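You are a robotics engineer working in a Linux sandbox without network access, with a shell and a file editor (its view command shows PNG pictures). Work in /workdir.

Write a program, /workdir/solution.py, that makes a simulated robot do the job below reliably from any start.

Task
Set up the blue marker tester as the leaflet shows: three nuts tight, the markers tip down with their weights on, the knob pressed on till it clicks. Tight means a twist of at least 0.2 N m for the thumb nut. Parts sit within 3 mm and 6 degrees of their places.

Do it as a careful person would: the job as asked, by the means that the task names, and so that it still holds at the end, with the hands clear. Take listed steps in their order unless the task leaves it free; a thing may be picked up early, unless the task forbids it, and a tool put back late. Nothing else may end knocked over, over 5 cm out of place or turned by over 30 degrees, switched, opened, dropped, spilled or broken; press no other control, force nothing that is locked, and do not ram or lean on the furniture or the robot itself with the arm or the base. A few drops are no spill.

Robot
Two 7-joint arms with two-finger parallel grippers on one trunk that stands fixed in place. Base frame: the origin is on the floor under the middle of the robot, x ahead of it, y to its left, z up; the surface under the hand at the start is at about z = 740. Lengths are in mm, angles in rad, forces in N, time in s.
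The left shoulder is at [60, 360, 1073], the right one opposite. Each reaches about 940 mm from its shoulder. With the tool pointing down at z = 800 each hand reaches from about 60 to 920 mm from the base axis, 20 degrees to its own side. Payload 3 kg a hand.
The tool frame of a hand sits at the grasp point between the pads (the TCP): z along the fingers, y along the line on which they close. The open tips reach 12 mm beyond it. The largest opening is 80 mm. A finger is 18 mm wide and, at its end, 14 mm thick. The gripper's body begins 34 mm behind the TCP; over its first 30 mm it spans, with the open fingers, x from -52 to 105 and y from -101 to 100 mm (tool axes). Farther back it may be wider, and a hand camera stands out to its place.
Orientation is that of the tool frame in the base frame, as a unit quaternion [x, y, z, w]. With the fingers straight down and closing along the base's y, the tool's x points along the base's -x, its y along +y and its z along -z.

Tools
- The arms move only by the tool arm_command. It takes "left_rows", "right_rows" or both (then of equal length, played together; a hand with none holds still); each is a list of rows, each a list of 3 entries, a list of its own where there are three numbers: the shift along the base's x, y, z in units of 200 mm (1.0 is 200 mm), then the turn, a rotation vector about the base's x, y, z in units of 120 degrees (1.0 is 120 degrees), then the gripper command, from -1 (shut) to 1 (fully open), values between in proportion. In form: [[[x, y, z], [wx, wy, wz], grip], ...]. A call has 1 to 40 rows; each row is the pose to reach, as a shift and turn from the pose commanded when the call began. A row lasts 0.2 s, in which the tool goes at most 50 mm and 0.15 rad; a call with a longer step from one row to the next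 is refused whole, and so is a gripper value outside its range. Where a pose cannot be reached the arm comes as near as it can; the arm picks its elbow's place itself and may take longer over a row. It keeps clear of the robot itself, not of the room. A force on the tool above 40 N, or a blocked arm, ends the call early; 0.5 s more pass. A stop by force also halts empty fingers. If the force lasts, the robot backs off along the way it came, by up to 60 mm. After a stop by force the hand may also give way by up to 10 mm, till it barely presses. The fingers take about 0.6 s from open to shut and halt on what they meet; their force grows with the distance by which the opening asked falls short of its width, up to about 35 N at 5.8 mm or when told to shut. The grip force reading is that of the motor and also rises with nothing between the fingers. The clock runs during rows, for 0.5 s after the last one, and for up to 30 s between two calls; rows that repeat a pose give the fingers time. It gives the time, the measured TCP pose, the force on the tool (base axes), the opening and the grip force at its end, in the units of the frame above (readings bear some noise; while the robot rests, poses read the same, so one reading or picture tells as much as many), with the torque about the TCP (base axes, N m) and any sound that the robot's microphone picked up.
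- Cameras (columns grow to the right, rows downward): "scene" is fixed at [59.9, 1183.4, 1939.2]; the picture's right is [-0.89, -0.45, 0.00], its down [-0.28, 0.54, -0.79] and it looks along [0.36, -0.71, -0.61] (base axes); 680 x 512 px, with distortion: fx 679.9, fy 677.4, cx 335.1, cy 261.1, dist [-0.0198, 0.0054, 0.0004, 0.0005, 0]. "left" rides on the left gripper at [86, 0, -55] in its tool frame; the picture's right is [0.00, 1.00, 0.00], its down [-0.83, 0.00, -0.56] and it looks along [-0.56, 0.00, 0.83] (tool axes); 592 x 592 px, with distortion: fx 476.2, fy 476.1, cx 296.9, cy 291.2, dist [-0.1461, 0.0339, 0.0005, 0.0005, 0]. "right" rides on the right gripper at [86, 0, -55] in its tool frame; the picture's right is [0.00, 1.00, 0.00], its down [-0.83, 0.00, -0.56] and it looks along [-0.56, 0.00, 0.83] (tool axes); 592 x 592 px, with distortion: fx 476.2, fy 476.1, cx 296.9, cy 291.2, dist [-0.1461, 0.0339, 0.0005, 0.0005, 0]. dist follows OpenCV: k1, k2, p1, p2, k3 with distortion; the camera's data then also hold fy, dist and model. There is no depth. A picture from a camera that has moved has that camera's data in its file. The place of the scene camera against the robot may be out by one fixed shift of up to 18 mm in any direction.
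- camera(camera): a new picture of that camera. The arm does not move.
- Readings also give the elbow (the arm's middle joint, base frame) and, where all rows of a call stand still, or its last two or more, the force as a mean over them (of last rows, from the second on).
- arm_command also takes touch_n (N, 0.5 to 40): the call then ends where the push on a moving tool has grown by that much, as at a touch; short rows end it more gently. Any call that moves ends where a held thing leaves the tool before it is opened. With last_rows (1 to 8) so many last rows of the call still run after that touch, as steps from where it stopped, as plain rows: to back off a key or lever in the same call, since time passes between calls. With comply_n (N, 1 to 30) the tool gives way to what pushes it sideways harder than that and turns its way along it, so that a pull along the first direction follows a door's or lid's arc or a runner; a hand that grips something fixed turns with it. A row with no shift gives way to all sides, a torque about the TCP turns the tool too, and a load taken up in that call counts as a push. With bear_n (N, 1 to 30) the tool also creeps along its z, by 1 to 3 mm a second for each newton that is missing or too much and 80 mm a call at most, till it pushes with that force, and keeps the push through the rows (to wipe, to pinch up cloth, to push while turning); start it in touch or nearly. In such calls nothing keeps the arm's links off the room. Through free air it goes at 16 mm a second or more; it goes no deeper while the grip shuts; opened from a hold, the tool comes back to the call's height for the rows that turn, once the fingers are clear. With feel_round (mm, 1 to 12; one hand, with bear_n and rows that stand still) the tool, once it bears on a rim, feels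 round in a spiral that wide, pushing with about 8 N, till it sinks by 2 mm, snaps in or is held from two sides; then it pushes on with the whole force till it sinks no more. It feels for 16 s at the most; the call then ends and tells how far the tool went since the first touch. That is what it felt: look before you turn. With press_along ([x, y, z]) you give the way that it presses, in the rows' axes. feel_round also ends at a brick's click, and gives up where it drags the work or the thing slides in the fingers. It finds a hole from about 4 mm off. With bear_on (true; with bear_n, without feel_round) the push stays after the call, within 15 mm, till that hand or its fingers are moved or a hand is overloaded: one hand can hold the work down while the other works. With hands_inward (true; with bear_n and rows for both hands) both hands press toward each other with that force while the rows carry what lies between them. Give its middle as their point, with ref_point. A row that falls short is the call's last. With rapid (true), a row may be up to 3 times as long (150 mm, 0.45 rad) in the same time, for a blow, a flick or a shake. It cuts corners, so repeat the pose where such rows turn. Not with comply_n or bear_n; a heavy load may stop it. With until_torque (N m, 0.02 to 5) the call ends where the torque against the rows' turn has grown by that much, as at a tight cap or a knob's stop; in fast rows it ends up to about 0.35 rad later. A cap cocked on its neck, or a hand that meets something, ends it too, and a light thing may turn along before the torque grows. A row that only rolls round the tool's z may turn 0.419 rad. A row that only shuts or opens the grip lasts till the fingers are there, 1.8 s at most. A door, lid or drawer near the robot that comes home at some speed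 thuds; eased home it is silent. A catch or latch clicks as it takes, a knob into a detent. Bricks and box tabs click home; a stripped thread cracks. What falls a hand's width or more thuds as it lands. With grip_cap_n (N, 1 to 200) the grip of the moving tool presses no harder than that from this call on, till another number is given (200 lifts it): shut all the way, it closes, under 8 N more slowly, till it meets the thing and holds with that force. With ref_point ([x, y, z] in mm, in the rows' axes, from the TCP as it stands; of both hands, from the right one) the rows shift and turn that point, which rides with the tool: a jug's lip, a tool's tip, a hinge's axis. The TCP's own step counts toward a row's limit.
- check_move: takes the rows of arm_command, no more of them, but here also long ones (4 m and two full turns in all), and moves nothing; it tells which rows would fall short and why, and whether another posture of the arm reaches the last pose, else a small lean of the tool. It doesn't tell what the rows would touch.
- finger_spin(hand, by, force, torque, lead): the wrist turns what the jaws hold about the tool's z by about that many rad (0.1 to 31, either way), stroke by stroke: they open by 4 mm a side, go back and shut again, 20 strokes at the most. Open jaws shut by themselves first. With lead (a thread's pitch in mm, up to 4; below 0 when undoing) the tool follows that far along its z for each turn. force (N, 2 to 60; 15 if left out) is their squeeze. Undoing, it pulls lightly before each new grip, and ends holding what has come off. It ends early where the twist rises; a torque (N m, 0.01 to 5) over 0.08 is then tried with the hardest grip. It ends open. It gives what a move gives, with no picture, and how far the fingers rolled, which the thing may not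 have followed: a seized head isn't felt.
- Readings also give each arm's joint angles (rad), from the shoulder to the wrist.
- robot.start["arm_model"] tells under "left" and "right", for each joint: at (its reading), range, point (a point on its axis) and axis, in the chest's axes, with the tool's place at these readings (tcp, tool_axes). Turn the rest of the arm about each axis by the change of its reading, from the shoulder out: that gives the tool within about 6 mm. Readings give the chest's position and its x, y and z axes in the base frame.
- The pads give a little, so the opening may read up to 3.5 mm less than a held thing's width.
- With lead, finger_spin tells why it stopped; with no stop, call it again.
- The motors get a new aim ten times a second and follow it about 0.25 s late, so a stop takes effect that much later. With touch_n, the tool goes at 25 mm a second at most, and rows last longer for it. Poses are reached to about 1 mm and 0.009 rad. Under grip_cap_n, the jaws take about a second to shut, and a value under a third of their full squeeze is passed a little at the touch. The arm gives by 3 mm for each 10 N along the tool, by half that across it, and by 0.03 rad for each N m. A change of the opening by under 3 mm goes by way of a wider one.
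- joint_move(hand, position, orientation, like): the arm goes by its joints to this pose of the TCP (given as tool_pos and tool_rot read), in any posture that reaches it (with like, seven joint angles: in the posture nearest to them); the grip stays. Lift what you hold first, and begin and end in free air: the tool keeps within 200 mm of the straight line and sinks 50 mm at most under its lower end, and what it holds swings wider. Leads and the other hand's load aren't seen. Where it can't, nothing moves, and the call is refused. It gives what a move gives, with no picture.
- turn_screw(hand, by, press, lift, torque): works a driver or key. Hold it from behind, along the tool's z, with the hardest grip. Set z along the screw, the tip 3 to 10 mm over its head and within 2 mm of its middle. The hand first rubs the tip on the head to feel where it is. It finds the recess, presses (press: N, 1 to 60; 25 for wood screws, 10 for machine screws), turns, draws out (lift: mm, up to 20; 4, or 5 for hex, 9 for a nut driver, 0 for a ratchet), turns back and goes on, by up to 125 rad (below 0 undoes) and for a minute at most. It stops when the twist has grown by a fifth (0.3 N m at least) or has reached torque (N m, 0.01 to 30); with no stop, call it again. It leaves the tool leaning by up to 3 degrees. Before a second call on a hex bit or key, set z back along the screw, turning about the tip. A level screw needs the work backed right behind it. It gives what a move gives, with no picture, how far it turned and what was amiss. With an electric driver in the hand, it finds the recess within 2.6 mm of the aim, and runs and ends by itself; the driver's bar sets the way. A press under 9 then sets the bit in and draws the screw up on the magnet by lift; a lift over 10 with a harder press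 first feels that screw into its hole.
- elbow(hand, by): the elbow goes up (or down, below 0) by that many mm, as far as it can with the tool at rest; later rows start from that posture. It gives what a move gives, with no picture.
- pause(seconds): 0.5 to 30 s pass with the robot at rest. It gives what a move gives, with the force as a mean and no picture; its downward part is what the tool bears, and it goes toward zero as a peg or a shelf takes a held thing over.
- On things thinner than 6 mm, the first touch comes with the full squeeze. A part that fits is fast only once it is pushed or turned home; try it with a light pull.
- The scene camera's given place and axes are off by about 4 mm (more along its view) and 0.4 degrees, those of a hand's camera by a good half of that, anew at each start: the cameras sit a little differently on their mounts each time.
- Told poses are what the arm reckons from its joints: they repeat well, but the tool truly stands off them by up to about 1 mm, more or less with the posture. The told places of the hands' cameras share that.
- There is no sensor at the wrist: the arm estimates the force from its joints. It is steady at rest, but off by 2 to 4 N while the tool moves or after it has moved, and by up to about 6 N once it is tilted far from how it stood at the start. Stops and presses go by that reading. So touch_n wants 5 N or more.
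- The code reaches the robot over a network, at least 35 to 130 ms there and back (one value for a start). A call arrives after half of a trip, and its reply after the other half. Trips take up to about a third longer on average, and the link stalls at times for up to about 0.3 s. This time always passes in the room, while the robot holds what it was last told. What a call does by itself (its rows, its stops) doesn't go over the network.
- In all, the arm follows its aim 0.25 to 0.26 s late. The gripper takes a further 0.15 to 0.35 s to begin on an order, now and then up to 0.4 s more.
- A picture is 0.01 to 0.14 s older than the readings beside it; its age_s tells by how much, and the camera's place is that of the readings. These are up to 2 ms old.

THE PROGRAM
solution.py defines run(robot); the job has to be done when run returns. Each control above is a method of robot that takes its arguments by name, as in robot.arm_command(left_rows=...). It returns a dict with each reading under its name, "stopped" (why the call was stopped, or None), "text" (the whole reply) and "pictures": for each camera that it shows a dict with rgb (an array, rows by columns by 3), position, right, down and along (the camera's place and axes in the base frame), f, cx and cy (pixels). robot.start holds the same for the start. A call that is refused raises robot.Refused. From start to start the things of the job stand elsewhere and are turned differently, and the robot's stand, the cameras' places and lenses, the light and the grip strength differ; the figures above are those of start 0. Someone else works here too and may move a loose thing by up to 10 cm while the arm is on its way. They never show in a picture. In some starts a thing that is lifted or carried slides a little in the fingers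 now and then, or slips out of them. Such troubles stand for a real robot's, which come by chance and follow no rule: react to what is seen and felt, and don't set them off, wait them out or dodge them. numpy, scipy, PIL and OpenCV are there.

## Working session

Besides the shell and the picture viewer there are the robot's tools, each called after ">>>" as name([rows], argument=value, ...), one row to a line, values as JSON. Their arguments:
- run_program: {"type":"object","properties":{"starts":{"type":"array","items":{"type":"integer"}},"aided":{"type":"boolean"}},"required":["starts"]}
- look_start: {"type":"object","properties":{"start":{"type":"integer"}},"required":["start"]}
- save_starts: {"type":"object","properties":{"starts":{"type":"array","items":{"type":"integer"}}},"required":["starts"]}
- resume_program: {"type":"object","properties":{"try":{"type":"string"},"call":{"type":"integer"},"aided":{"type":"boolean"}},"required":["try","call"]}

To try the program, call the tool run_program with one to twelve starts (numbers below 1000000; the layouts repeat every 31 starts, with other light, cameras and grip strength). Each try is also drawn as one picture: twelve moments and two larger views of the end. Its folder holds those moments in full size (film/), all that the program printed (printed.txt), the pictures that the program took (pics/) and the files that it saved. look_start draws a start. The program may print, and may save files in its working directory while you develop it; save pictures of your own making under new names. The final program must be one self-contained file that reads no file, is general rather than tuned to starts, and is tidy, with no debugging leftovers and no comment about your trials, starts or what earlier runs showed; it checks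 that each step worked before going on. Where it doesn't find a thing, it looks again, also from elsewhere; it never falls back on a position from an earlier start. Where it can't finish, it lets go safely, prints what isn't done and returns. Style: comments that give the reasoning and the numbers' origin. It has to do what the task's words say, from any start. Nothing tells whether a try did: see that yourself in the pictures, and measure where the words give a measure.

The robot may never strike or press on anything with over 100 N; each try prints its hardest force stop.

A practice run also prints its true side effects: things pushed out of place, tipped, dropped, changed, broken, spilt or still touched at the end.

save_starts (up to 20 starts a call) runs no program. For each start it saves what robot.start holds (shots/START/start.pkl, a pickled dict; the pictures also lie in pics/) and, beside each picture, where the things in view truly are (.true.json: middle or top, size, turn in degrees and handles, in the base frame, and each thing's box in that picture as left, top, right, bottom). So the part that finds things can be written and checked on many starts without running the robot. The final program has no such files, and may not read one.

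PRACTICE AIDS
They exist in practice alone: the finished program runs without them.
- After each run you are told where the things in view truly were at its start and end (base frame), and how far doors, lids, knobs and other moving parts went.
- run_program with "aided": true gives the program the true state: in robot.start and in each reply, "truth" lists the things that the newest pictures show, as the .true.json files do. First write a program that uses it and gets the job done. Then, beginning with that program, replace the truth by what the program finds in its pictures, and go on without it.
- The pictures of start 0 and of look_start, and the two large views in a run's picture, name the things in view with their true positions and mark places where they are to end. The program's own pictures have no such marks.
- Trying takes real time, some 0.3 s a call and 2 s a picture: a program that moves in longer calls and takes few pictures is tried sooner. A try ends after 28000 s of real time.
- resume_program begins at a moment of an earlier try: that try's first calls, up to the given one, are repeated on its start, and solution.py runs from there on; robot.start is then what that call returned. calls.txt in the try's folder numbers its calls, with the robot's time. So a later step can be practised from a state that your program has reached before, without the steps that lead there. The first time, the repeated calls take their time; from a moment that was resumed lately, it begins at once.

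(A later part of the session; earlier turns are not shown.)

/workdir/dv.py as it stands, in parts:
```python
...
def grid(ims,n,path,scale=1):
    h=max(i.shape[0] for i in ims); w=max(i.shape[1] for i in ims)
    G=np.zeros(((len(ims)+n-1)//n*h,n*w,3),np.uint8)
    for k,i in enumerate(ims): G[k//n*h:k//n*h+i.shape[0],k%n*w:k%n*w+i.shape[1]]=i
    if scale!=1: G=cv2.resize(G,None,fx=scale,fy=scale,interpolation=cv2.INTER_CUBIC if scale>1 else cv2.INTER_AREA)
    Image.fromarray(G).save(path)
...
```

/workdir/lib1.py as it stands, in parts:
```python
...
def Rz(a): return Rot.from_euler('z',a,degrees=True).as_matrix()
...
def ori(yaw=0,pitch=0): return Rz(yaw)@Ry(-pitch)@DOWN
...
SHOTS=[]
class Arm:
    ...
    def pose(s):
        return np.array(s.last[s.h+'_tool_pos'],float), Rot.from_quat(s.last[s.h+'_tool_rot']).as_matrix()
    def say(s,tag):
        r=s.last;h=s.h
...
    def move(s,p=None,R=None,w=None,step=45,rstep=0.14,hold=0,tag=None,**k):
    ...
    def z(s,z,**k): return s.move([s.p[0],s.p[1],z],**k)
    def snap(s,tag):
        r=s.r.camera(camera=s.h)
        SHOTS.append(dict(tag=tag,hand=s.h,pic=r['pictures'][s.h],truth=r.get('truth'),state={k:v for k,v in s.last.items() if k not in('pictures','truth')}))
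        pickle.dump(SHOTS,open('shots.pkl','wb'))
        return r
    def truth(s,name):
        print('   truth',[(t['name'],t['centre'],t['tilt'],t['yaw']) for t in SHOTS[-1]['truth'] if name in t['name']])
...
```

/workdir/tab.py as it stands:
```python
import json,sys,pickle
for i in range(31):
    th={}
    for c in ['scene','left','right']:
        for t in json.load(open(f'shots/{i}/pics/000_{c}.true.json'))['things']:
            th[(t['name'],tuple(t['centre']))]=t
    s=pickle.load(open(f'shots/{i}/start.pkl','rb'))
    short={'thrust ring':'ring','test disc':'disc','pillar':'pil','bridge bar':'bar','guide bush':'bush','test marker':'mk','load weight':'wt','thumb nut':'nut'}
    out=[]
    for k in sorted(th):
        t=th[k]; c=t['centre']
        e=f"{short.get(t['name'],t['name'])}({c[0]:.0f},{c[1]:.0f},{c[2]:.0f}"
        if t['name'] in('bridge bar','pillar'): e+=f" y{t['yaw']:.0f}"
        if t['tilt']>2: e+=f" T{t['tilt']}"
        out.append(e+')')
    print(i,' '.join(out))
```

```bash
cd /workdir && cat lib1.py && python3 tab.py | cut -c1-400
```

```text
import numpy as np, time, pickle
from scipy.spatial.transform import Rotation as Rot
DOWN = np.array([[-1.,0,0],[0,1,0],[0,0,-1]])
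def Rz(a): return Rot.from_euler('z',a,degrees=True).as_matrix()
def Ry(a): return Rot.from_euler('y',a,degrees=True).as_matrix()
def Rx(a): return Rot.from_euler('x',a,degrees=True).as_matrix()
CAM_P=np.array([86.,0,-55])
def ori(yaw=0,pitch=0): return Rz(yaw)@Ry(-pitch)@DOWN
def lookat(target,dist,pitch,yaw=0):
    R=ori(yaw,pitch); al=R@np.array([-0.5613,0,0.8277])
    return np.array(target,float)-al*dist-R@CAM_P,R
def campose(c,pitch,yaw=0):
    R=ori(yaw,pitch); return np.array(c,float)-R@CAM_P,R
SHOTS=[]
class Arm:
    def __init__(s,robot,h):
        s.r=robot; s.h=h; s.last=robot.start; s.p,s.R=s.pose(); s.w=s.last[h+'_grip_width']; s.n=0
        if s.w<78 and s.last[h+'_finger_force']>3: s.w=0
    def pose(s):
        return np.array(s.last[s.h+'_tool_pos'],float), Rot.from_quat(s.last[s.h+'_tool_rot']).as_matrix()
    def say(s,tag):
        r=s.last;h=s.h
        extra=[l for l in r['text'].split('\n') if not l.startswith(('left_','right_','chest','time','right joints','left joints','truth','stopped in','stops so'))]
        print(f"{tag}: t{r['time']} p{r[h+'_tool_pos']} F{r[h+'_contact_force']} T{r[h+'_torque']} w{r[h+'_grip_width']} g{r[h+'_finger_force']} stop={(r['stopped'] or '')[:100]} {extra or ''}")
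    def move(s,p=None,R=None,w=None,step=45,rstep=0.14,hold=0,tag=None,**k):
        if p is None: p=s.p
        if R is None: R=s.R
        if w is not None: s.w=w
        d=np.array(p,float)-s.p; rv=Rot.from_matrix(R@s.R.T).as_rotvec()
        n=int(max(1,np.ceil(np.linalg.norm(d)/step),np.ceil(np.linalg.norm(rv)/rstep)))
        rows=[[list(map(float,d*i/n/200)),list(map(float,rv*i/n/np.radians(120))),s.w/40-1] for i in range(1,n+1)]
        rows+=[rows[-1]]*hold
        s.last=s.r.arm_command(**{s.h+'_rows':rows},**k)
        s.p,s.R=np.array(p,float),R
        if s.last['stopped'] or 'bear_n' in k or 'out of reach' in s.last['text']:
            s.p,s.R=s.pose(); tag=tag or 'STOP'
        if tag: s.say(tag)
        return s.last
    def up(s,dz,**k): return s.move(s.p+[0,0,dz],**k)
    def z(s,z,**k): return s.move([s.p[0],s.p[1],z],**k)
    def snap(s,tag):
        r=s.r.camera(camera=s.h)
        SHOTS.append(dict(tag=tag,hand=s.h,pic=r['pictures'][s.h],truth=r.get('truth'),state={k:v for k,v in s.last.items() if k not in('pictures','truth')}))
        pickle.dump(SHOTS,open('shots.pkl','wb'))
        return r
    def truth(s,name):
        print('   truth',[(t['name'],t['centre'],t['tilt'],t['yaw']) for t in SHOTS[-1]['truth'] if name in t['name']])
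    def pick(s,p,R,w0,tag,hi=920):
        s.z(max(hi,s.p[2])); s.move([p[0],p[1],hi],R,w=w0); s.z(p[2]+60); s.snap(tag+'_pre'); s.z(p[2],step=20,hold=1)
        s.move(w=0,tag=tag+' grip'); s.z(hi,step=30); s.snap(tag+'_held')
0 bar(535,-362,745 y176) bush(553,95,755) bush(555,-91,755) bush(815,253,755) wt(509,-23,754) wt(604,79,764) wt(877,276,754) pil(770,120,785 y-90) pil(770,166,785 y-90) disc(808,-327,750) mk(818,166,820) mk(820,72,820) mk(820,118,820) ring(668,43,752 T32) nut(595,21,747) nut(611,-179,747)
1 bar(526,-189,745 y-86) bush(439,-250,755) bush(526,-6,755 T180) bush(606,-117,755) wt(426,176,754) wt(514,-167,764) wt(752,197,754) pil(720,70,785 y-90) pil(720,116,785 y-90) disc(728,-357,750) mk(768,116,820) mk(770,22,820) mk(770,68,820) ring(403,-67,745) nut(492,80,747) nut(706,8,757)
2 bar(458,-334,745 y113) bush(439,-327,765) bush(609,-12,765) bush(617,112,755) wt(426,-129,754) wt(512,-12,754) wt(546,-376,754) pil(734,-31,785 y-91) pil(734,15,785 y-91) disc(724,-423,750) mk(783,-79,820) mk(783,14,820) mk(784,-33,820) ring(597,-195,745) nut(494,-194,747) nut(560,-304,747)
3 bar(567,-105,745 y-88) bush(513,-123,753 T90) bush(634,220,753 T90) bush(754,257,755) wt(429,24,754) wt(584,175,764) wt(644,290,754) pil(725,163,785 y-89) pil(726,117,785 y-89) disc(689,-320,750) mk(773,164,820) mk(776,117,820) mk(777,71,820) ring(848,254,745) nut(437,98,747) nut(591,-19,752 T43)
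4 bar(541,7,745 y-90) bush(404,129,755) bush(549,182,765) bush(723,158,765) wt(424,49,754) wt(486,51,754) wt(606,100,754) pil(720,220,785 y-90) pil(720,266,785 y-90) disc(679,-231,750) mk(768,266,820) mk(770,172,820) mk(770,218,820) ring(939,262,745) nut(437,242,747) nut(605,47,747)
5 bar(430,-155,745 y-105) bush(501,-6,755) bush(573,151,755) bush(798,-188,755) wt(531,-128,754) wt(631,132,754) wt(641,-14,764) pil(720,20,785 y-90) pil(720,66,785 y-90) disc(669,-393,750) mk(768,66,820) mk(770,-27,820) mk(770,19,820) ring(566,-204,745) nut(431,-96,757) nut(714,152,747)
6 bar(599,-75,745 y-93) bush(486,3,755) bush(556,70,753 T90) bush(729,240,755) wt(514,-89,754) wt(532,99,754) wt(723,39,760 T31) pil(770,120,785 y-90) pil(770,166,785 y-90) disc(715,-320,750) mk(819,167,820) mk(820,74,820) mk(820,122,820) ring(627,2,752 T35) nut(580,157,753 T90) nut(679,277,747)
7 bar(560,-90,745 y-90) bush(442,5,755) bush(714,260,755) bush(794,37,755) wt(582,253,754) wt(602,-154,754) wt(858,187,754) pil(720,120,785 y-90) pil(720,166,785 y-90) disc(628,-305,750) mk(768,166,820) mk(770,73,820) mk(770,119,820) ring(599,84,755) nut(488,-116,747) nut(593,-65,747)
8 bar(568,-126,745 y-82) bush(419,-59,755) bush(516,26,755) bush(723,39,755) wt(643,240,754) wt(650,65,764) wt(831,206,754) pil(720,120,785 y-90) pil(720,166,785 y-90) disc(728,-323,750) mk(768,166,820) mk(770,73,820) mk(770,119,820) ring(482,135,745) nut(560,-98,757) nut(723,301,747)
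9 bar(560,-90,745 y-90) bush(444,-106,755) bush(492,49,755) bush(536,-286,753 T90) wt(603,6,754) wt(758,251,754) wt(858,173,754) pil(720,120,785 y-90) pil(720,166,785 y-90) disc(724,-336,750) mk(768,166,820) mk(770,73,820) mk(770,119,820) ring(564,-71,755) nut(443,147,747) nut(450,-16,747)
10 bar(517,-241,745 y-61) bush(529,-49,755) bush(651,194,755) bush(728,204,755) wt(432,9,754) wt(502,-316,753 T90) wt(844,206,754) pil(770,70,785 y-90) pil(770,116,785 y-90) disc(738,-322,750) mk(818,116,820) mk(820,23,820) mk(820,69,820) ring(628,-45,745) nut(497,36,747) nut(552,224,747)
11 bar(560,-190,745 y-90) bush(500,-119,755) bush(502,-305,755) bush(650,36,765) wt(546,26,764) wt(602,-154,754) wt(799,194,754) pil(720,20,785 y-90) pil(720,66,785 y-90) disc(714,-441,750) mk(768,66,820) mk(770,-27,820) mk(770,19,820) ring(856,109,745) nut(440,-129,747) nut(487,-176,747)
12 bar(557,-79,745 y36) bush(629,-111,755) bush(665,270,753 T90) bush(825,284,755) wt(519,104,754) wt(562,12,754) wt(845,75,754) pil(770,170,785 y-90) pil(770,216,785 y-90) disc(704,-259,750) mk(818,216,820) mk(820,122,820) mk(820,168,820) ring(612,44,745) nut(477,204,747) nut(702,114,757)
13 bar(560,-140,745 y-90) bush(574,-114,765) bush(707,-10,761 T42) bush(897,115,755) wt(548,66,764) wt(604,-58,754) wt(668,199,754) pil(720,70,785 y-90) pil(720,116,785 y-90) disc(704,-371,750) mk(768,116,820) mk(770,23,820) mk(770,69,820) ring(482,-5,745) nut(485,-87,747) nut(585,-298,747)
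14 bar(568,-204,745 y-88) bush(509,-237,755) bush(620,152,755) bush(874,50,755) wt(491,12,754) wt(601,-163,753 T90) wt(876,121,754) pil(720,20,785 y-90) pil(720,66,785 y-90) disc(701,-414,750) mk(768,66,820) mk(770,-28,820) mk(770,18,820) ring(559,-66,745) nut(507,-124,747) nut(513,-323,747)
15 bar(501,-68,745 y176) bush(591,355,755) bush(603,-81,765) bush(707,163,765) wt(457,160,754) wt(514,130,754) wt(651,342,754) pil(731,210,785 y-92) pil(733,256,785 y-92) disc(494,-210,750) mk(780,161,820) mk(781,207,820) mk(781,255,820) ring(800,71,748 T15) nut(501,272,747) nut(542,2,747)
16 bar(553,-178,745 y-92) bush(469,-196,755) bush(795,-339,755) bush(797,138,755) wt(485,31,754) wt(590,-180,753 T90) wt(797,-182,754) pil(720,20,785 y-90) pil(720,66,785 y-90) disc(628,-425,750) mk(768,66,820) mk(770,-28,820) mk(770,18,820) ring(838,79,745) nut(469,-132,747) nut(738,175,747)
17 bar(554,-256,745 y-93) bush(513,159,755) bush(567,-266,765) bush(647,190,755) wt(469,-119,754) wt(527,-44,754) wt(703,-13,760 T22) pil(720,70,785 y-90) pil(720,116,785 y-90) disc(707,-376,750) mk(768,116,820) mk(770,24,820) mk(770,70,820) ring(592,224,745) nut(427,-54,747) nut(460,37,747)
18 bar(604,-97,745 y-91) bush(443,7,755) bush(544,153,755) bush(593,-42,765) wt(539,-134,754) wt(615,230,754) wt(925,205,754) pil(770,120,785 y-90) pil(770,166,785 y-90) disc(583,-310,750) mk(818,166,820) mk(820,73,820) mk(820,119,820) ring(653,10,745) nut(589,14,752 T50) nut(686,90,757)
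19 bar(622,-197,745 y-81) bush(528,-88,755) bush(620,100,765) bush(642,-140,755) wt(833,232,754) wt(847,-22,754) wt(882,150,754) pil(770,70,785 y-90) pil(770,116,785 y-90) disc(666,-387,750) mk(818,116,820) mk(820,23,820) mk(820,69,820) ring(536,98,745) nut(664,-286,752 T47) nut(668,149,752 T48)
20 bar(610,-140,745 y-90) bush(505,-153,755) bush(526,-228,755) bush(767,246,755) wt(509,108,754) wt(562,-130,753 T90) wt(597,-194,764) pil(770,70,785 y-90) pil(770,116,785 y-90) disc(686,-373,750) mk(818,116,820) mk(820,23,820) mk(820,69,820) ring(628,-35,752 T39) nut(705,203,747) nut(787,167,747)
21 bar(560,-190,745 y-90) bush(605,-107,755) bush(731,179,755) bush(857,92,755) wt(575,133,754) wt(606,-200,754) wt(800,-212,753 T90) pil(720,20,785 y-90) pil(720,66,785 y-90) disc(673,-423,750) mk(768,66,820) mk(770,-27,820) mk(770,19,820) ring(557,-161,755) nut(450,-296,747) nut(800,136,747)
22 bar(610,-90,745 y-90) bush(613,234,755) bush(695,40,761 T37) bush(859,58,755 T180) wt(490,-21,754) wt(647,-4,753 T90) wt(911,274,754) pil(770,120,785 y-90) pil(770,166,785 y-90) disc(753,-309,750) mk(818,166,820) mk(820,73,820) mk(820,119,820) ring(627,-124,755) nut(552,20,747) nut(558,-184,747)
23 bar(480,95,745 y-77) bush(601,-190,755) bush(693,105,765) bush(693,247,755) wt(558,117,754) wt(781,199,754) wt(850,-126,754) pil(770,70,785 y-90) pil(770,116,785 y-90) disc(721,-368,750) mk(818,116,820) mk(820,23,820) mk(820,69,820) ring(838,182,745) nut(617,216,747) nut(618,-110,747)
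24 bar(560,-90,745 y-90) bush(426,13,755) bush(508,88,755) bush(532,238,755) wt(510,161,753 T90) wt(606,-95,754) wt(659,301,754) pil(720,120,785 y-90) pil(720,166,785 y-90) disc(611,-312,750) mk(768,166,820) mk(770,73,820) mk(770,119,820) ring(803,223,745) nut(455,120,747) nut(615,246,747)
25 bar(606,-252,745 y-98) bush(627,-230,765) bush(646,-319,755) bush(650,-164,759 T36) wt(500,-168,754) wt(774,136,754) wt(863,-303,753 T90) pil(770,-30,785 y-90) pil(770,16,785 y-90) disc(757,-466,750) mk(818,16,820) mk(820,-77,820) mk(820,-31,820) ring(786,78,745) nut(636,92,747) nut(897,79,747)
26 bar(556,-150,745 y-86) bush(578,6,755) bush(672,37,755) bush(740,289,755) wt(433,-157,754) wt(469,38,754) wt(583,94,764) pil(720,120,785 y-90) pil(720,166,785 y-90) disc(711,-332,750) mk(768,166,820) mk(770,73,820) mk(770,119,820) ring(843,219,745) nut(453,167,747) nut(523,11,747)
27 bar(597,-115,745 y-89) bush(474,-147,755) bush(538,31,755) bush(636,-212,755) wt(624,206,754) wt(652,-115,754) wt(909,185,754) pil(766,130,785 y-89) pil(767,84,785 y-89) disc(598,-365,750) mk(814,131,820) mk(817,84,820) mk(818,38,820) ring(488,120,745) nut(501,-209,747) nut(507,-60,747)
28 bar(494,-83,745 y73) bush(453,-73,753 T90) bush(453,63,755) bush(903,197,755) wt(420,126,754) wt(577,-62,754) wt(777,240,754) pil(720,120,785 y-90) pil(720,166,785 y-90) disc(692,-300,750) mk(768,166,820) mk(770,72,820) mk(770,118,820) ring(490,131,745) nut(519,12,757) nut(605,281,747)
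29 bar(487,-224,745 y1) bush(562,84,755) bush(574,-154,755) bush(809,219,755) wt(507,-100,754) wt(575,-76,754) wt(627,-121,754) pil(770,70,785 y-90) pil(770,116,785 y-90) disc(742,-374,750) mk(818,116,820) mk(820,23,820) mk(820,69,820) ring(479,12,745) nut(707,187,747) nut(889,103,747)
30 bar(496,-395,745 y-136) bush(476,-96,755) bush(568,-232,755) wt(537,-69,753 T90) wt(662,171,754) wt(741,175,754) pil(715,25,785 y-92) pil(717,71,785 y-92) disc(718,-444,750) mk(764,-24,820) mk(765,22,820) mk(766,69,820) ring(800,-123,749 T18) nut(442,130,747) nut(516,-232,747) nut(538,-102,747)
```

View /workdir/start0/pics/000_scene.png

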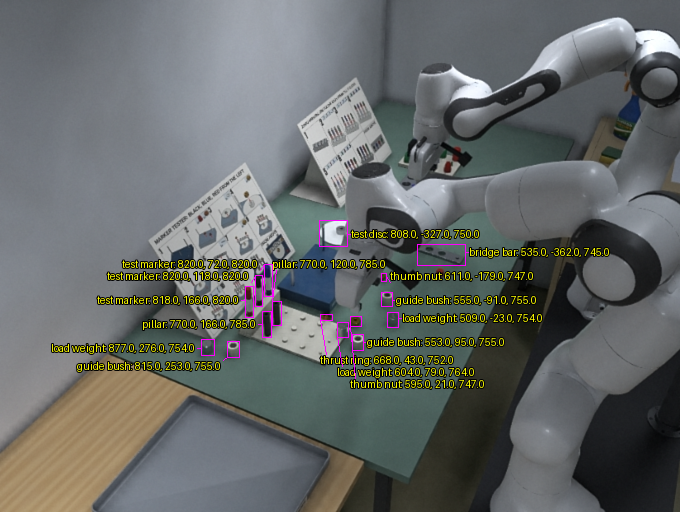

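```bash
cd /workdir && cat > /tmp/a.py <<'E'
import pickle,sys
sys.path.insert(0,'/workdir')
from dv import *
D=pickle.load(open('runs/012_start0/data.pkl','rb'))
print(len(D))
print({k:(v if k!='rgb' else v.shape) for k,v in D[0]['pic'].items()})
print(D[0]['truth'][:3])
print(D[0]['state'].keys())
grid([d['pic']['rgb'][::-1,::-1] if i<8 else d['pic']['rgb'] for i,d in enumerate(D[:12])],4,'v/a.png',0.75)
E
python3 /tmp/a.py
```

```text
20
{'position': array([ 479.1,  309.3, 1139. ]), 'right': array([-9.e-04,  1.e+00, -8.e-04]), 'down': array([0.961 , 0.0011, 0.2767]), 'along': array([ 2.767e-01, -5.000e-04, -9.610e-01]), 'f': 476.2, 'cx': 296.9, 'cy': 291.2, 'fy': 476.1, 'dist': array([-0.1461,  0.0339,  0.0005,  0.0005,  0.    ]), 'model': 'radial', 'age_s': 0.033, 'rgb': (592, 592, 3)}
[{'name': 'thrust ring', 'centre': [668.0, 43.0, 752.0], 'size': [28.0, 27.0, 10.0], 'yaw': -63.0, 'tilt': 32, 'foot_top_z': [738.0, 765.0]}, {'name': 'test disc', 'centre': [808.0, -327.0, 750.0], 'size': [132.0, 132.0, 20.0], 'yaw': -86.0, 'tilt': 0, 'foot_top_z': [740.0, 760.0]}, {'name': 'pillar', 'centre': [770.0, 166.0, 785.0], 'size': [18.0, 17.0, 70.0], 'yaw': -90.0, 'tilt': 0, 'foot_top_z': [750.0, 820.0]}]
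dict_keys(['stopped', 'text', 'time', 'left_tool_pos', 'left_tool_rot', 'left_contact_force', 'left_torque', 'left_grip_width', 'left_finger_force', 'left_joint angles', 'left_elbow', 'right_tool_pos', 'right_tool_rot', 'right_contact_force', 'right_torque', 'right_grip_width', 'right_finger_force', 'right_joint angles', 'right_elbow', "left joints allow a turn about the tool's z of", "right joints allow a turn about the tool's z of", 'chest position', 'chest axes'])
```

View /workdir/v/a.png

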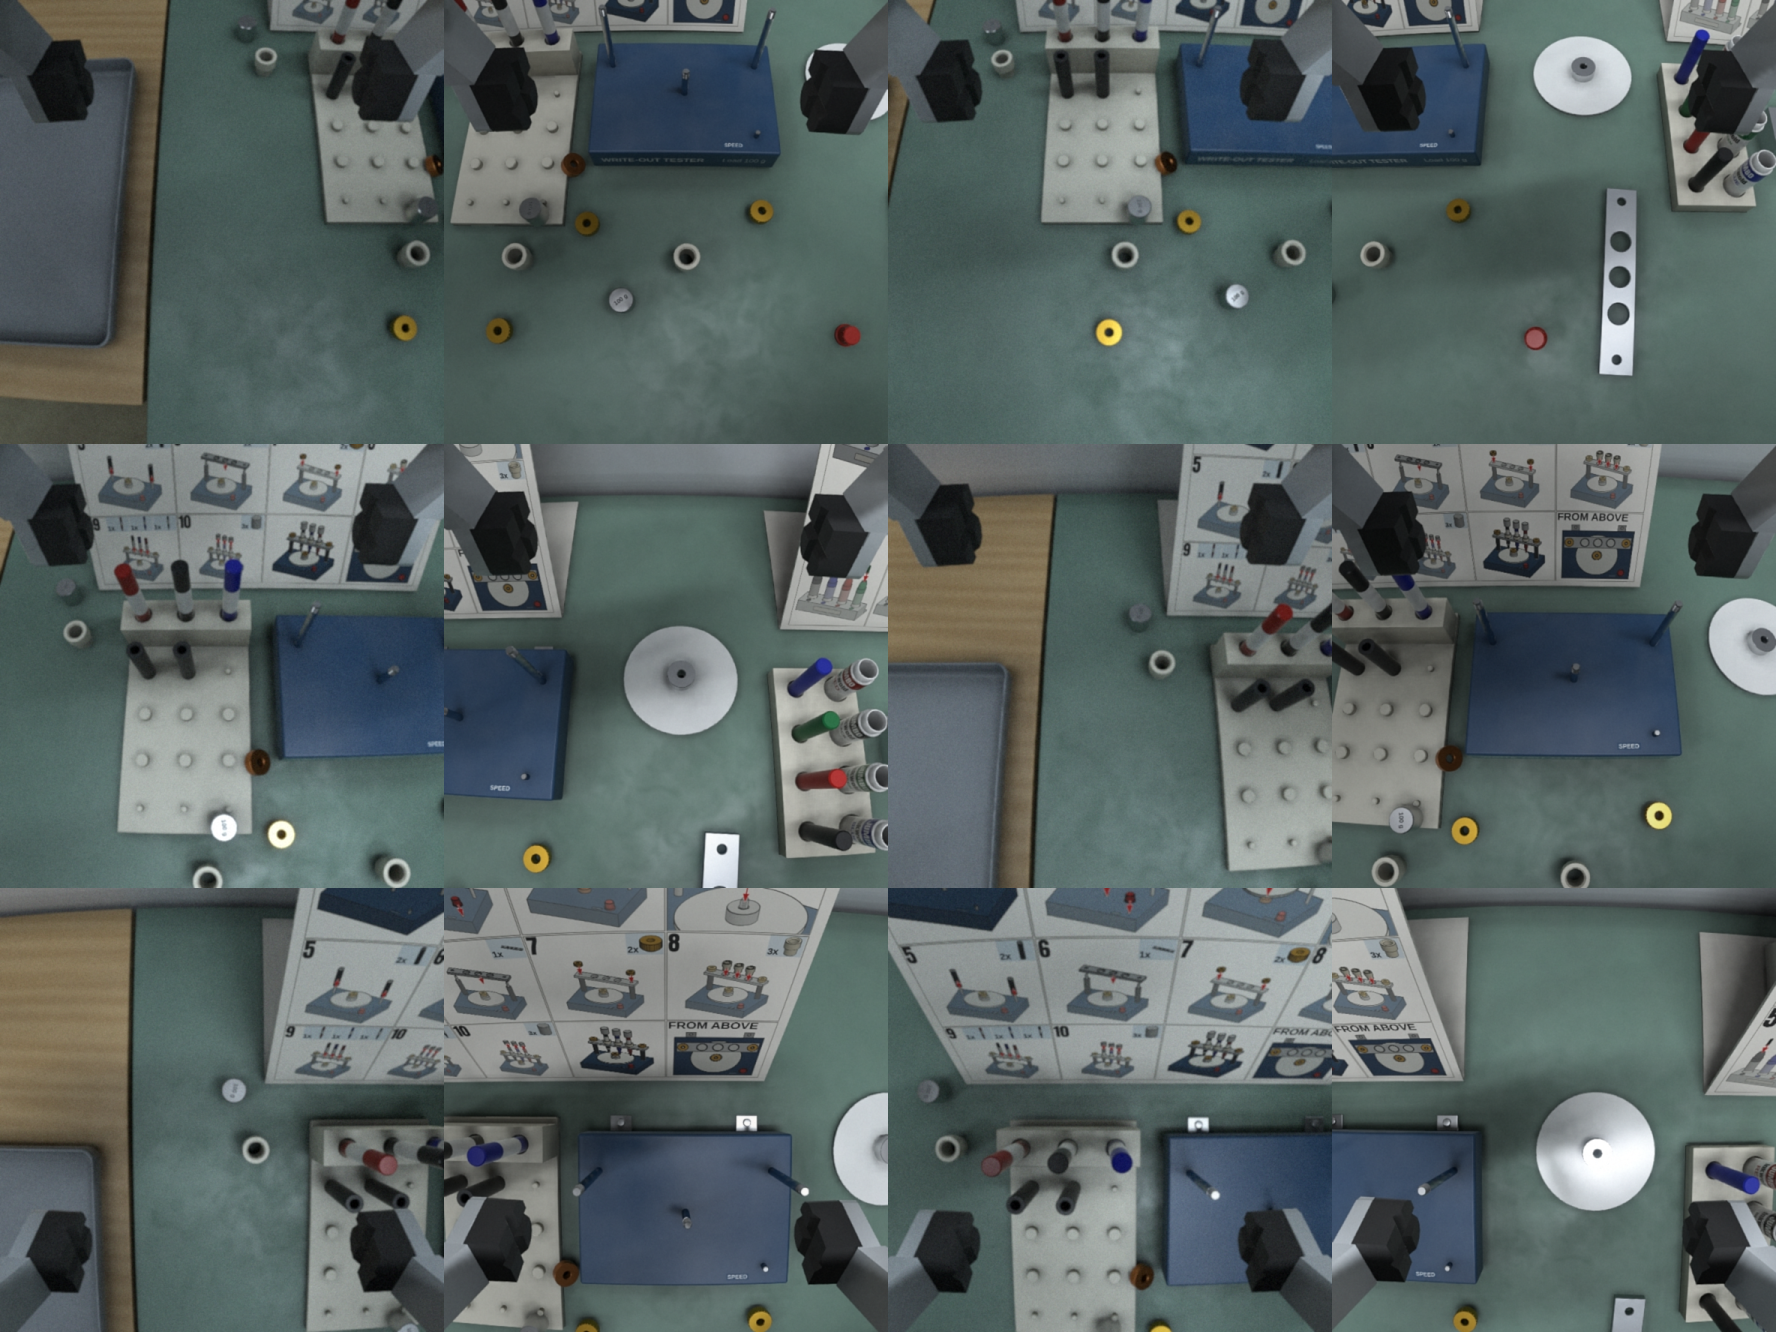

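```bash
cd /workdir && ls runs; for r in 008 009 010 011; do ls runs/${r}_start14; tail -3 runs/${r}_start14/calls.txt; done; cat runs/011_start14/printed.txt | tail -30 | cut -c1-260; ls runs/011_start14/film | head -3
```

```text
003_start0
004_start0
004_start13
004_start25
004_start4
005_start0
005_start13
005_start25
005_start4
006_start0
007_start14
008_start14
009_start14
010_start14
011_start14
012_start0
012_start1
012_start2
012_start3
012_start4
012_start5
012_start6
012_start7
013_start10
013_start11
013_start12
013_start13
013_start14
013_start15
013_start16
013_start17
013_start18
013_start19
013_start8
013_start9
014_start20
014_start21
014_start22
014_start23
014_start24
014_start25
014_start26
014_start27
014_start28
014_start29
014_start30
calls.txt
film
film.png
pics
printed.txt
shots.pkl
solution.py
61 76.1 s camera
62 77.3 s arm_command
63 77.5 s camera
calls.txt
film
film.png
pics
printed.txt
shots.pkl
solution.py
41 55.2 s arm_command
42 71.3 s finger_spin
43 71.4 s camera
calls.txt
film
film.png
pics
printed.txt
shots.pkl
solution.py
156 208.9 s arm_command
157 210.7 s arm_command
158 210.9 s camera
calls.txt
film
film.png
pics
printed.txt
shots.pkl
solution.py
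200 312.5 s camera
201 377.5 s finger_spin
202 377.6 s camera
110 109.8 0.14 25.5 [-137.0] []
105 104.6 0.17 25.2 [-142.0] []
100 100.1 0.15 25.2 [-147.0] []
90 90.0 0.08 25.2 [-158.0] []
80 79.8 0.13 25.2 [-170.0] []
STOP: t183.1 p[727.7, 23.2, 837.2] F[0.2, 2.6, 3.3] T[-0.53, -0.28, 0.02] w30.3 g0.1 stop=stopped in row 4 (right hand): the force on the tool passed its limit at 42 N (the readings are from 
pillar grip: t184.8 p[727.7, 23.6, 837.8] F[-0.7, 0.5, 2.8] T[-0.19, -0.27, 0.05] w0.0 g23.5 stop= 
   truth [('pillar', [720.0, 66.0, 785.0], 0, -90.0), ('pillar', [720.0, 20.0, 785.0], 0, -90.0)]
touch: t193.5 p[742.1, -278.6, 882.5] F[1.5, 0.8, 0.4] T[-0.13, 0.1, 0.12] w0.0 g24.2 stop=stopped in row 16 (right hand): the force on the tool changed by as much as was asked; the commanded 
   truth [('pillar', [720.0, 66.0, 785.0], 0, -90.0), ('pillar', [720.0, 20.0, 785.0], 0, -90.0)]
STOP: t202.6 p[728.3, 72.5, 837.5] F[0.0, 0.5, 4.2] T[-0.35, -0.25, 0.0] w29.9 g0.0 stop=stopped in row 4 (right hand): the force on the tool passed its limit at 44 N (the readings are from 
pillar grip: t203.8 p[728.9, 71.1, 837.9] F[-1.0, 1.8, 3.5] T[-0.54, -0.27, -0.04] w0.0 g24.8 stop= 
   truth [('pillar', [720.0, 66.0, 785.0], 0, -90.0), ('pillar', [720.0, 20.0, 785.0], 0, -90.0)]
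touch: t212.6 p[742.3, -103.6, 882.3] F[-0.3, 2.0, 0.8] T[-0.2, -0.28, 0.06] w0.0 g25.1 stop=stopped in row 16 (right hand): the force on the tool changed by as much as was asked; the commanded 
   truth [('pillar', [720.0, 66.0, 785.0], 0, -90.0), ('pillar', [720.0, 20.0, 785.0], 0, -90.0)]
STOP: t221.7 p[568.8, -203.2, 759.7] F[-1.2, 1.1, 0.5] T[-0.18, -0.3, 0.03] w43.9 g0.0 stop=stopped in row 4 (right hand): the force on the tool passed its limit at 40 N (the readings are from 
bar grip: t223.5 p[568.8, -203.0, 759.8] F[0.1, 0.6, 2.1] T[0.08, -0.21, 0.0] w35.7 g31.8 stop= 
STOP: t225.7 p[568.8, -202.7, 920.0] F[-0.3, 1.3, -0.6] T[-0.21, -0.1, -0.04] w0.0 g25.4 stop=stopped in row 6 (right hand): the held thing left the tool; the commanded pose is now the measured  
   truth [('bridge bar', [568.0, -203.0, 745.0], 0, -85.0)]
touch: t230.6 p[741.7, -189.8, 859.7] F[-1.6, 1.7, -0.3] T[-0.19, -0.22, 0.11] w0.0 g25.1 stop= 
   truth [('bridge bar', [568.0, -203.0, 745.0], 0, -85.0)]
STOP: t239.9 p[506.2, -124.3, 753.1] F[-3.2, 0.4, -1.0] T[-0.07, -0.48, -0.02] w44.5 g0.0 stop=stopped in row 4 (right hand): the force on the tool passed its limit at 40 N (the readings are from 
nut grip: t241.1 p[506.8, -124.3, 752.5] F[0.5, 1.6, 0.6] T[-0.22, 0.06, -0.05] w26.2 g32.1 stop= 
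touch: t247.7 p[742.4, -278.1, 879.9] F[-1.1, 2.0, 1.4] T[-0.21, -0.4, 0.09] w26.2 g31.6 stop=stopped in row 5 (right hand): the force on the tool changed by as much as was asked; the commanded  
spin: t312.4 p[742.0, -278.5, 877.2] F[-1.2, 2.7, -0.2] T[-0.39, -0.17, 0.07] w41.5 g0.0 stop= ['fingers rolled: 17.802', 'strokes: 7']
-120.7
   truth [('thumb nut', [742.0, -278.0, 871.0], 0, -134.0), ('thumb nut', [700.0, -190.0, 820.0], 0, -170.0), ('thumb nut', [749.0, 181.0, 747.0], 0, -52.0)]
spin: t377.5 p[741.4, -277.2, 874.6] F[-1.3, -0.2, -0.3] T[-0.05, -0.3, -0.11] w41.5 g0.0 stop= ['fingers rolled: 15.708', 'strokes: 6']
-121.0
   truth [('thumb nut', [742.0, -278.0, 868.0], 0, 59.0), ('thumb nut', [700.0, -190.0, 820.0], 0, -170.0), ('thumb nut', [749.0, 181.0, 747.0], 0, -52.0)]
00_54s.png
01_65s.png
02_81s.png
```

```bash
cd /workdir && tail -8 runs/010_start14/printed.txt | cut -c1-250; cat lib1.py > solution.py; cat >> solution.py <<'E'
def run(robot):
    a=Arm(robot,'right'); T=np.array([700,-190.])
    def pick(p,R,w0,tag,hi):
        a.z(max(hi,a.p[2])); a.move([p[0],p[1],hi],R,w=w0); a.z(p[2]+25); a.z(p[2],touch_n=10)
        a.move(w=0,tag=tag+' grip'); a.z(hi,step=30); a.snap(tag+'_held')
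    def put(xy,z0,z1,tag,w,name,hi):
        a.move([xy[0],xy[1],a.p[2]]); a.z(z0,hold=1); a.snap(tag+'_hover'); a.z(z1,touch_n=8,tag=tag+' in'); a.move(w=w,hold=1); a.z(hi,step=30); a.snap(tag+'_done'); a.truth(name)
    a.move(w=44); a.z(960)
    R=ori(0,17)
    for y,sy in ((20,-88),(66,88)):
        pick([720,y,813],R,34,'pillar',950)
        put(T+[42,sy],945,835,'pillar',32,'pillar',950)
    pick([568,-204,758],ori(-88,0) if False else ori(92,0),54,'bar',900) if False else None
    a.z(950); a.move([509,-237,950],ori(0,0))
    a.snap('x'); print([(t['name'],t['centre'],t['yaw']) for t in SHOTS[-1]['truth']])
E
```

```text
s22: t187.5 p[699.7, -190.8, 823.6] F[-2.2, 1.9, -1.4] T[-0.32, -0.14, -0.09] w25.2 g31.6 stop= 
s23: t193.1 p[699.9, -190.2, 823.2] F[-0.3, 0.4, -0.5] T[-0.06, -0.01, 0.04] w25.8 g32.4 stop= 
s24: t198.6 p[700.1, -189.9, 822.1] F[-1.1, 1.8, 0.0] T[-0.28, -0.3, -0.07] w26.5 g31.8 stop= 
   truth [('thumb nut', [507.0, -124.0, 747.0], 0, 164.0), ('thumb nut', [700.0, -190.0, 818.0], 0, -3.0)]
s25: t204.7 p[700.5, -189.6, 822.5] F[2.5, 4.5, -0.7] T[-0.17, -0.15, -0.14] w26.2 g31.5 stop= 
s26: t210.7 p[700.1, -189.9, 822.2] F[-0.2, 0.3, -1.0] T[0.0, -0.18, -0.13] w25.5 g31.9 stop=stopped in row 5 (right hand): the torque grew by the amount asked; the commanded pose is now the me 
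   truth [('thumb nut', [507.0, -124.0, 747.0], 0, 164.0), ('thumb nut', [700.0, -190.0, 817.0], 0, -162.0)]
54.1
```

>>> resume_program(try="010_start14", call=158, aided=true)

```text
start 14: the program ran to its end; ended at 259 s after 33 calls; force stops 0; side effects: none; picture: runs/015_start14/film.png
truly, at the start (base frame, mm): thrust ring middle [559.0, -66.0, 745.0], turned 13.0 degrees; test disc middle [701.0, -414.0, 750.0], turned -97.0 degrees; pillar middle [720.0, 66.0, 785.0], turned -90.0 degrees; pillar middle [720.0, 20.0, 785.0], turned -90.0 degrees; bridge bar middle [568.0, -204.0, 745.0], turned -88.0 degrees; guide bush middle [874.0, 50.0, 755.0], turned -175.0 degrees; test marker middle [770.0, 18.0, 820.0], turned -90.0 degrees; load weight middle [491.0, 12.0, 754.0], turned 147.0 degrees; guide bush middle [509.0, -237.0, 755.0], turned 135.0 degrees; test marker middle [770.0, -28.0, 820.0], turned -90.0 degrees; load weight middle [601.0, -163.0, 753.0], turned -96.0 degrees; guide bush middle [620.0, 152.0, 755.0], turned 28.0 degrees; test marker middle [768.0, 66.0, 820.0], turned -90.0 degrees; load weight middle [876.0, 121.0, 754.0], turned -3.0 degrees; thumb nut middle [507.0, -124.0, 747.0], turned 164.0 degrees; thumb nut middle [513.0, -323.0, 747.0], turned 135.0 degrees
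truly, at the end (base frame, mm): test disc middle [700.0, -190.0, 800.0], turned -100.0 degrees; pillar middle [742.0, -102.0, 815.0], turned -90.0 degrees; pillar middle [742.0, -278.0, 815.0], turned -90.0 degrees; bridge bar middle [568.0, -204.0, 745.0], turned -88.0 degrees; guide bush middle [874.0, 50.0, 755.0], turned -175.0 degrees; test marker middle [770.0, 18.0, 820.0], turned -90.0 degrees; load weight middle [491.0, 12.0, 754.0], turned 147.0 degrees; guide bush middle [509.0, -237.0, 755.0], turned 135.0 degrees; test marker middle [770.0, -28.0, 820.0], turned -90.0 degrees; load weight middle [601.0, -163.0, 753.0], turned -96.0 degrees; guide bush middle [620.0, 152.0, 755.0], turned 28.0 degrees; test marker middle [768.0, 66.0, 820.0], turned -90.0 degrees; thumb nut middle [507.0, -124.0, 747.0], turned 164.0 degrees; thumb nut middle [700.0, -190.0, 817.0], turned -162.0 degrees; thumb nut middle [749.0, 181.0, 747.0], turned -52.0 degrees; speed knob middle [567.0, -409.0, 749.0], turned 11.0 degrees
pillar grip: t220.9 p[719.9, 20.5, 813.2] F[1.0, 0.5, 0.4] T[-0.06, -0.06, 0.03] w17.7 g32.3 stop= 
pillar in: t231.2 p[742.1, -277.7, 843.2] F[-1.5, 1.7, 0.5] T[-0.29, -0.24, 0.07] w17.7 g32.3 stop=stopped in row 3 (right hand): the force on the tool changed by as much as was asked; the commanded  
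   truth [('pillar', [720.0, 66.0, 785.0], 0, -90.0), ('pillar', [742.0, -278.0, 815.0], 0, -90.0)]
pillar grip: t242.2 p[719.8, 65.7, 812.3] F[0.5, 1.4, 1.7] T[-0.26, -0.05, 0.01] w17.7 g32.1 stop= 
pillar in: t253.3 p[742.0, -101.9, 842.3] F[0.2, 3.0, 1.1] T[-0.38, -0.06, -0.02] w17.7 g31.8 stop=stopped in row 3 (right hand): the force on the tool changed by as much as was asked; the commanded  
   truth [('pillar', [742.0, -102.0, 815.0], 0, -90.0), ('pillar', [742.0, -278.0, 815.0], 0, -90.0)]
[('test disc', [700.0, -190.0, 800.0], -100.0), ('pillar', [742.0, -102.0, 815.0], -90.0), ('pillar', [742.0, -278.0, 815.0], -90.0), ('bridge bar', [568.0, -204.0, 745.0], -88.0), ('guide bush', [874.0, 50.0, 755.0], -175.0), ('test marker', [770.0, 18.0, 820.0], -90.0), ('load weight', [491.0, 12.0, 754.0], 147.0), ('guide bush', [509.0, -237.0, 755.0], 135.0), ('test marker', [770.0, -28.0, 820.0], -90.0), ('load weight', [601.0, -163.0, 753.0], -96.0), ('guide bush', [620.0, 152.0, 755.0], 28.0), ('test marker', [768.0, 66.0, 820.0], -90.0), ('thumb nut', [507.0, -124.0, 747.0], 164.0), ('thumb nut', [700.0, -190.0, 817.0], -162.0), ('thumb nut', [749.0, 181.0, 747.0], -52.0), ('speed knob', [567.0, -409.0, 749.0], 11.0)]
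```

```bash
cd /workdir && tail -1 runs/015_start14/calls.txt; cat lib1.py > solution.py; cat >> solution.py <<'E'
def run(robot):
    a=Arm(robot,'right'); T=np.array([700,-190.])
    def pick(p,R,w0,tag,hi):
        a.z(max(hi,a.p[2])); a.move([p[0],p[1],hi],R,w=w0); a.z(p[2]+25); a.z(p[2],touch_n=10)
        a.move(w=0,tag=tag+' grip'); a.z(hi,step=30); a.snap(tag+'_held')
    def put(xy,z0,z1,tag,w,name,hi,R=None):
        a.move([xy[0],xy[1],a.p[2]],R); a.z(z0,hold=1); a.snap(tag+'_hover'); a.truth(name); a.z(z1,touch_n=8,tag=tag+' in'); a.move(w=w,hold=1)
        if hi: a.z(hi,step=30); a.snap(tag+'_done'); a.truth(name)
    u=np.array([np.cos(np.radians(-88)),np.sin(np.radians(-88))])
    c=np.array([568,-204])+64*u
    pick([c[0],c[1],753.5],ori(-88,0),52,'bar',930); a.truth('bar')
    put(T+[42,-64],890,855,'bar',50,'bar',930,ori(-90,0))
    pick([513,-323,754],ori(0,0),44,'nut',930)
    put(T+[42,-88],895,870,'nut',36,'nut',0)
    for k in range(12):
        a.move(R=ori(0,0),rstep=0.41); a.move(R=ori(110,0),rstep=0.41)
        a.move(w=0,tag=f'g{k}')
        rows=[[[0,0,-1.25*i*0.4/6.283/200],[0,0,-i*0.4/2.0944],-1] for i in range(1,11)]
        a.last=robot.arm_command(right_rows=rows,until_torque=0.2); a.p,a.R=a.pose(); a.say(f's{k} yaw {np.degrees(np.arctan2(-a.R[1,0],-a.R[0,0])):.0f}')
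        if a.last['stopped']: break
        a.move(w=36)
    a.snap('x'); a.truth('nut')
    for k in range(6):
        a.move(R=Rz(-3)@a.R,hold=2); a.say(f'more yaw {np.degrees(np.arctan2(-a.pose()[1][1,0],-a.pose()[1][0,0])):.1f}')
        if abs(a.last['right_torque'][2])>0.8: break
    a.move(w=36,hold=2); a.say('open'); a.z(930); a.snap('x'); a.truth('nut')
E
```

```text
191 259.2 s camera
```

>>> resume_program(try="015_start14", call=191, aided=true)

```text
start 14: the program ran to its end; ended at 327 s after 50 calls; force stops 2, the hardest at 40 N; side effects: none; picture: runs/016_start14/film.png
truly, at the start (base frame, mm): thrust ring middle [559.0, -66.0, 745.0], turned 13.0 degrees; test disc middle [701.0, -414.0, 750.0], turned -97.0 degrees; pillar middle [720.0, 66.0, 785.0], turned -90.0 degrees; pillar middle [720.0, 20.0, 785.0], turned -90.0 degrees; bridge bar middle [568.0, -204.0, 745.0], turned -88.0 degrees; guide bush middle [874.0, 50.0, 755.0], turned -175.0 degrees; test marker middle [770.0, 18.0, 820.0], turned -90.0 degrees; load weight middle [491.0, 12.0, 754.0], turned 147.0 degrees; guide bush middle [509.0, -237.0, 755.0], turned 135.0 degrees; test marker middle [770.0, -28.0, 820.0], turned -90.0 degrees; load weight middle [601.0, -163.0, 753.0], turned -96.0 degrees; guide bush middle [620.0, 152.0, 755.0], turned 28.0 degrees; test marker middle [768.0, 66.0, 820.0], turned -90.0 degrees; load weight middle [876.0, 121.0, 754.0], turned -3.0 degrees; thumb nut middle [507.0, -124.0, 747.0], turned 164.0 degrees; thumb nut middle [513.0, -323.0, 747.0], turned 135.0 degrees
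truly, at the end (base frame, mm): test disc middle [700.0, -190.0, 800.0], turned -100.0 degrees; pillar middle [742.0, -102.0, 815.0], turned -90.0 degrees; pillar middle [742.0, -278.0, 815.0], turned -90.0 degrees; bridge bar middle [743.0, -190.0, 855.0], turned -90.0 degrees; guide bush middle [874.0, 50.0, 755.0], turned -175.0 degrees; test marker middle [770.0, 18.0, 820.0], turned -90.0 degrees; load weight middle [491.0, 12.0, 754.0], turned 147.0 degrees; guide bush middle [509.0, -237.0, 755.0], turned 135.0 degrees; test marker middle [770.0, -28.0, 820.0], turned -90.0 degrees; load weight middle [601.0, -163.0, 753.0], turned -96.0 degrees; guide bush middle [620.0, 152.0, 755.0], turned 28.0 degrees; test marker middle [768.0, 66.0, 820.0], turned -90.0 degrees; load weight middle [876.0, 121.0, 754.0], turned -3.0 degrees; thumb nut middle [507.0, -124.0, 747.0], turned 164.0 degrees; thumb nut middle [700.0, -190.0, 817.0], turned -162.0 degrees; thumb nut middle [749.0, 181.0, 747.0], turned -52.0 degrees
, 7, -88.0)]
   truth [('bridge bar', [743.0, -190.0, 871.0], 4, -90.0)]
bar in: t274.5 p[742.4, -254.3, 869.6] F[-1.8, 1.7, 0.4] T[-0.35, -0.36, 0.17] w35.7 g31.9 stop=stopped in row 1 (right hand): the force on the tool changed by as much as was asked; the commanded  
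   truth [('bridge bar', [743.0, -190.0, 855.0], 0, -90.0)]
nut grip: t286.2 p[513.0, -322.7, 753.6] F[-1.7, 1.7, 0.3] T[-0.19, -0.42, -0.06] w0.0 g24.8 stop= 
   truth [('thumb nut', [507.0, -124.0, 747.0], 0, 164.0), ('thumb nut', [700.0, -190.0, 817.0], 0, -162.0), ('thumb nut', [749.0, 181.0, 747.0], 0, -52.0)]
nut in: t292.6 p[742.5, -277.9, 882.0] F[-0.5, 0.9, 1.9] T[-0.23, -0.15, -0.03] w13.9 g0.0 stop=stopped in row 1 (right hand): the force on the tool passed its limit at 40 N (the readings are from 
g0: t297.9 p[742.5, -278.0, 882.3] F[-1.7, 0.3, 0.5] T[-0.2, -0.34, -0.05] w0.0 g24.9 stop= 
s0 yaw -120: t300.6 p[742.5, -277.8, 882.3] F[-0.3, -0.2, 2.3] T[-0.07, -0.13, 0.05] w0.0 g24.4 stop= 
g1: t306.5 p[742.7, -278.1, 882.5] F[0.5, 1.2, 2.9] T[-0.18, -0.04, 0.08] w0.0 g24.6 stop= 
s1 yaw -119: t309.1 p[742.8, -278.7, 882.4] F[1.2, 0.2, 4.3] T[-0.19, 0.13, 0.07] w0.0 g24.7 stop= 
g2: t315.7 p[741.9, -278.0, 880.1] F[-3.5, 0.4, -0.6] T[-0.03, -0.19, -0.11] w7.1 g31.9 stop= 
s2 yaw 80: t316.9 p[741.9, -278.4, 880.1] F[-0.9, 0.1, -0.9] T[-0.02, 0.03, 0.08] w7.1 g32.0 stop=stopped in row 3 (right hand): the force on the tool passed its limit at 40 N (the readings are from 
   truth [('thumb nut', [507.0, -124.0, 747.0], 0, 164.0), ('thumb nut', [700.0, -190.0, 817.0], 0, -162.0), ('thumb nut', [749.0, 181.0, 747.0], 0, -52.0)]
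more yaw 77.1: t318.3 p[741.9, -278.4, 880.1] F[0.3, 1.4, 0.7] T[-0.08, 0.06, 0.19] w7.1 g32.6 stop= 
more yaw 74.3: t319.5 p[741.9, -278.2, 880.1] F[-0.9, 1.5, -0.1] T[-0.17, -0.18, 0.31] w7.1 g31.8 stop= 
more yaw 71.2: t320.7 p[741.9, -278.2, 880.1] F[0.0, 2.0, -0.5] T[-0.13, -0.13, 0.26] w7.1 g32.3 stop= 
more yaw 68.2: t322.0 p[741.9, -278.3, 880.1] F[0.3, 1.2, -0.4] T[-0.06, -0.12, 0.19] w7.1 g32.2 stop= 
more yaw 65.1: t323.2 p[741.9, -278.2, 880.1] F[0.8, 1.0, -0.1] T[-0.07, -0.11, 0.17] w7.1 g32.1 stop= 
more yaw 62.3: t324.4 p[742.0, -278.1, 880.1] F[-0.5, 0.7, 0.1] T[0.0, -0.19, 0.22] w7.1 g31.7 stop= 
open: t326.1 p[742.0, -278.1, 880.2] F[-0.4, 1.0, -0.1] T[-0.14, -0.11, 0.06] w36.4 g0.0 stop= 
   truth [('thumb nut', [507.0, -124.0, 747.0], 0, 164.0), ('thumb nut', [700.0, -190.0, 817.0], 0, -162.0), ('thumb nut', [749.0, 181.0, 747.0], 0, -52.0)]
```

```bash
cd /workdir && head -8 runs/016_start14/printed.txt | cut -c1-250; sed -n 190,210p runs/016_start14/calls.txt; python3 - <<'E'
s=open('solution.py').read()
a=s.index("    u=np.array([np.cos"); b=s.index("    pick([513,-323")
s=s[:a]+s[b:].replace("[513,-323,754]","[507,-124,754]")
open('solution.py','w').write(s)
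E
```

```text
STOP: t266.2 p[569.4, -267.2, 759.1] F[-0.3, 1.1, 0.1] T[-0.26, -0.17, -0.02] w51.7 g0.1 stop=stopped in row 1 (right hand): the force on the tool changed by as much as was asked; the commanded  
bar grip: t267.9 p[569.5, -267.3, 759.4] F[-0.4, 0.9, 0.3] T[-0.06, -0.14, -0.01] w35.7 g31.9 stop= 
   truth [('bridge bar', [567.0, -205.0, 908.0], 7, -88.0)]
   truth [('bridge bar', [743.0, -190.0, 871.0], 4, -90.0)]
bar in: t274.5 p[742.4, -254.3, 869.6] F[-1.8, 1.7, 0.4] T[-0.35, -0.36, 0.17] w35.7 g31.9 stop=stopped in row 1 (right hand): the force on the tool changed by as much as was asked; the commanded  
   truth [('bridge bar', [743.0, -190.0, 855.0], 0, -90.0)]
nut grip: t286.2 p[513.0, -322.7, 753.6] F[-1.7, 1.7, 0.3] T[-0.19, -0.42, -0.06] w0.0 g24.8 stop= 
   truth [('thumb nut', [507.0, -124.0, 747.0], 0, 164.0), ('thumb nut', [700.0, -190.0, 817.0], 0, -162.0), ('thumb nut', [749.0, 181.0, 747.0], 0, -52.0)]
190 259.2 s arm_command
191 259.3 s camera
192 260.1 s arm_command
193 263.0 s arm_command
194 264.4 s arm_command
195 266.2 s arm_command
196 267.9 s arm_command
197 269.8 s arm_command
198 269.9 s camera
199 271.4 s arm_command
200 272.4 s arm_command
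201 272.5 s camera
202 274.5 s arm_command
203 275.9 s arm_command
204 277.1 s arm_command
205 277.3 s camera
206 278.1 s arm_command
207 281.1 s arm_command
208 282.6 s arm_command
209 284.2 s arm_command
210 286.2 s arm_command
```

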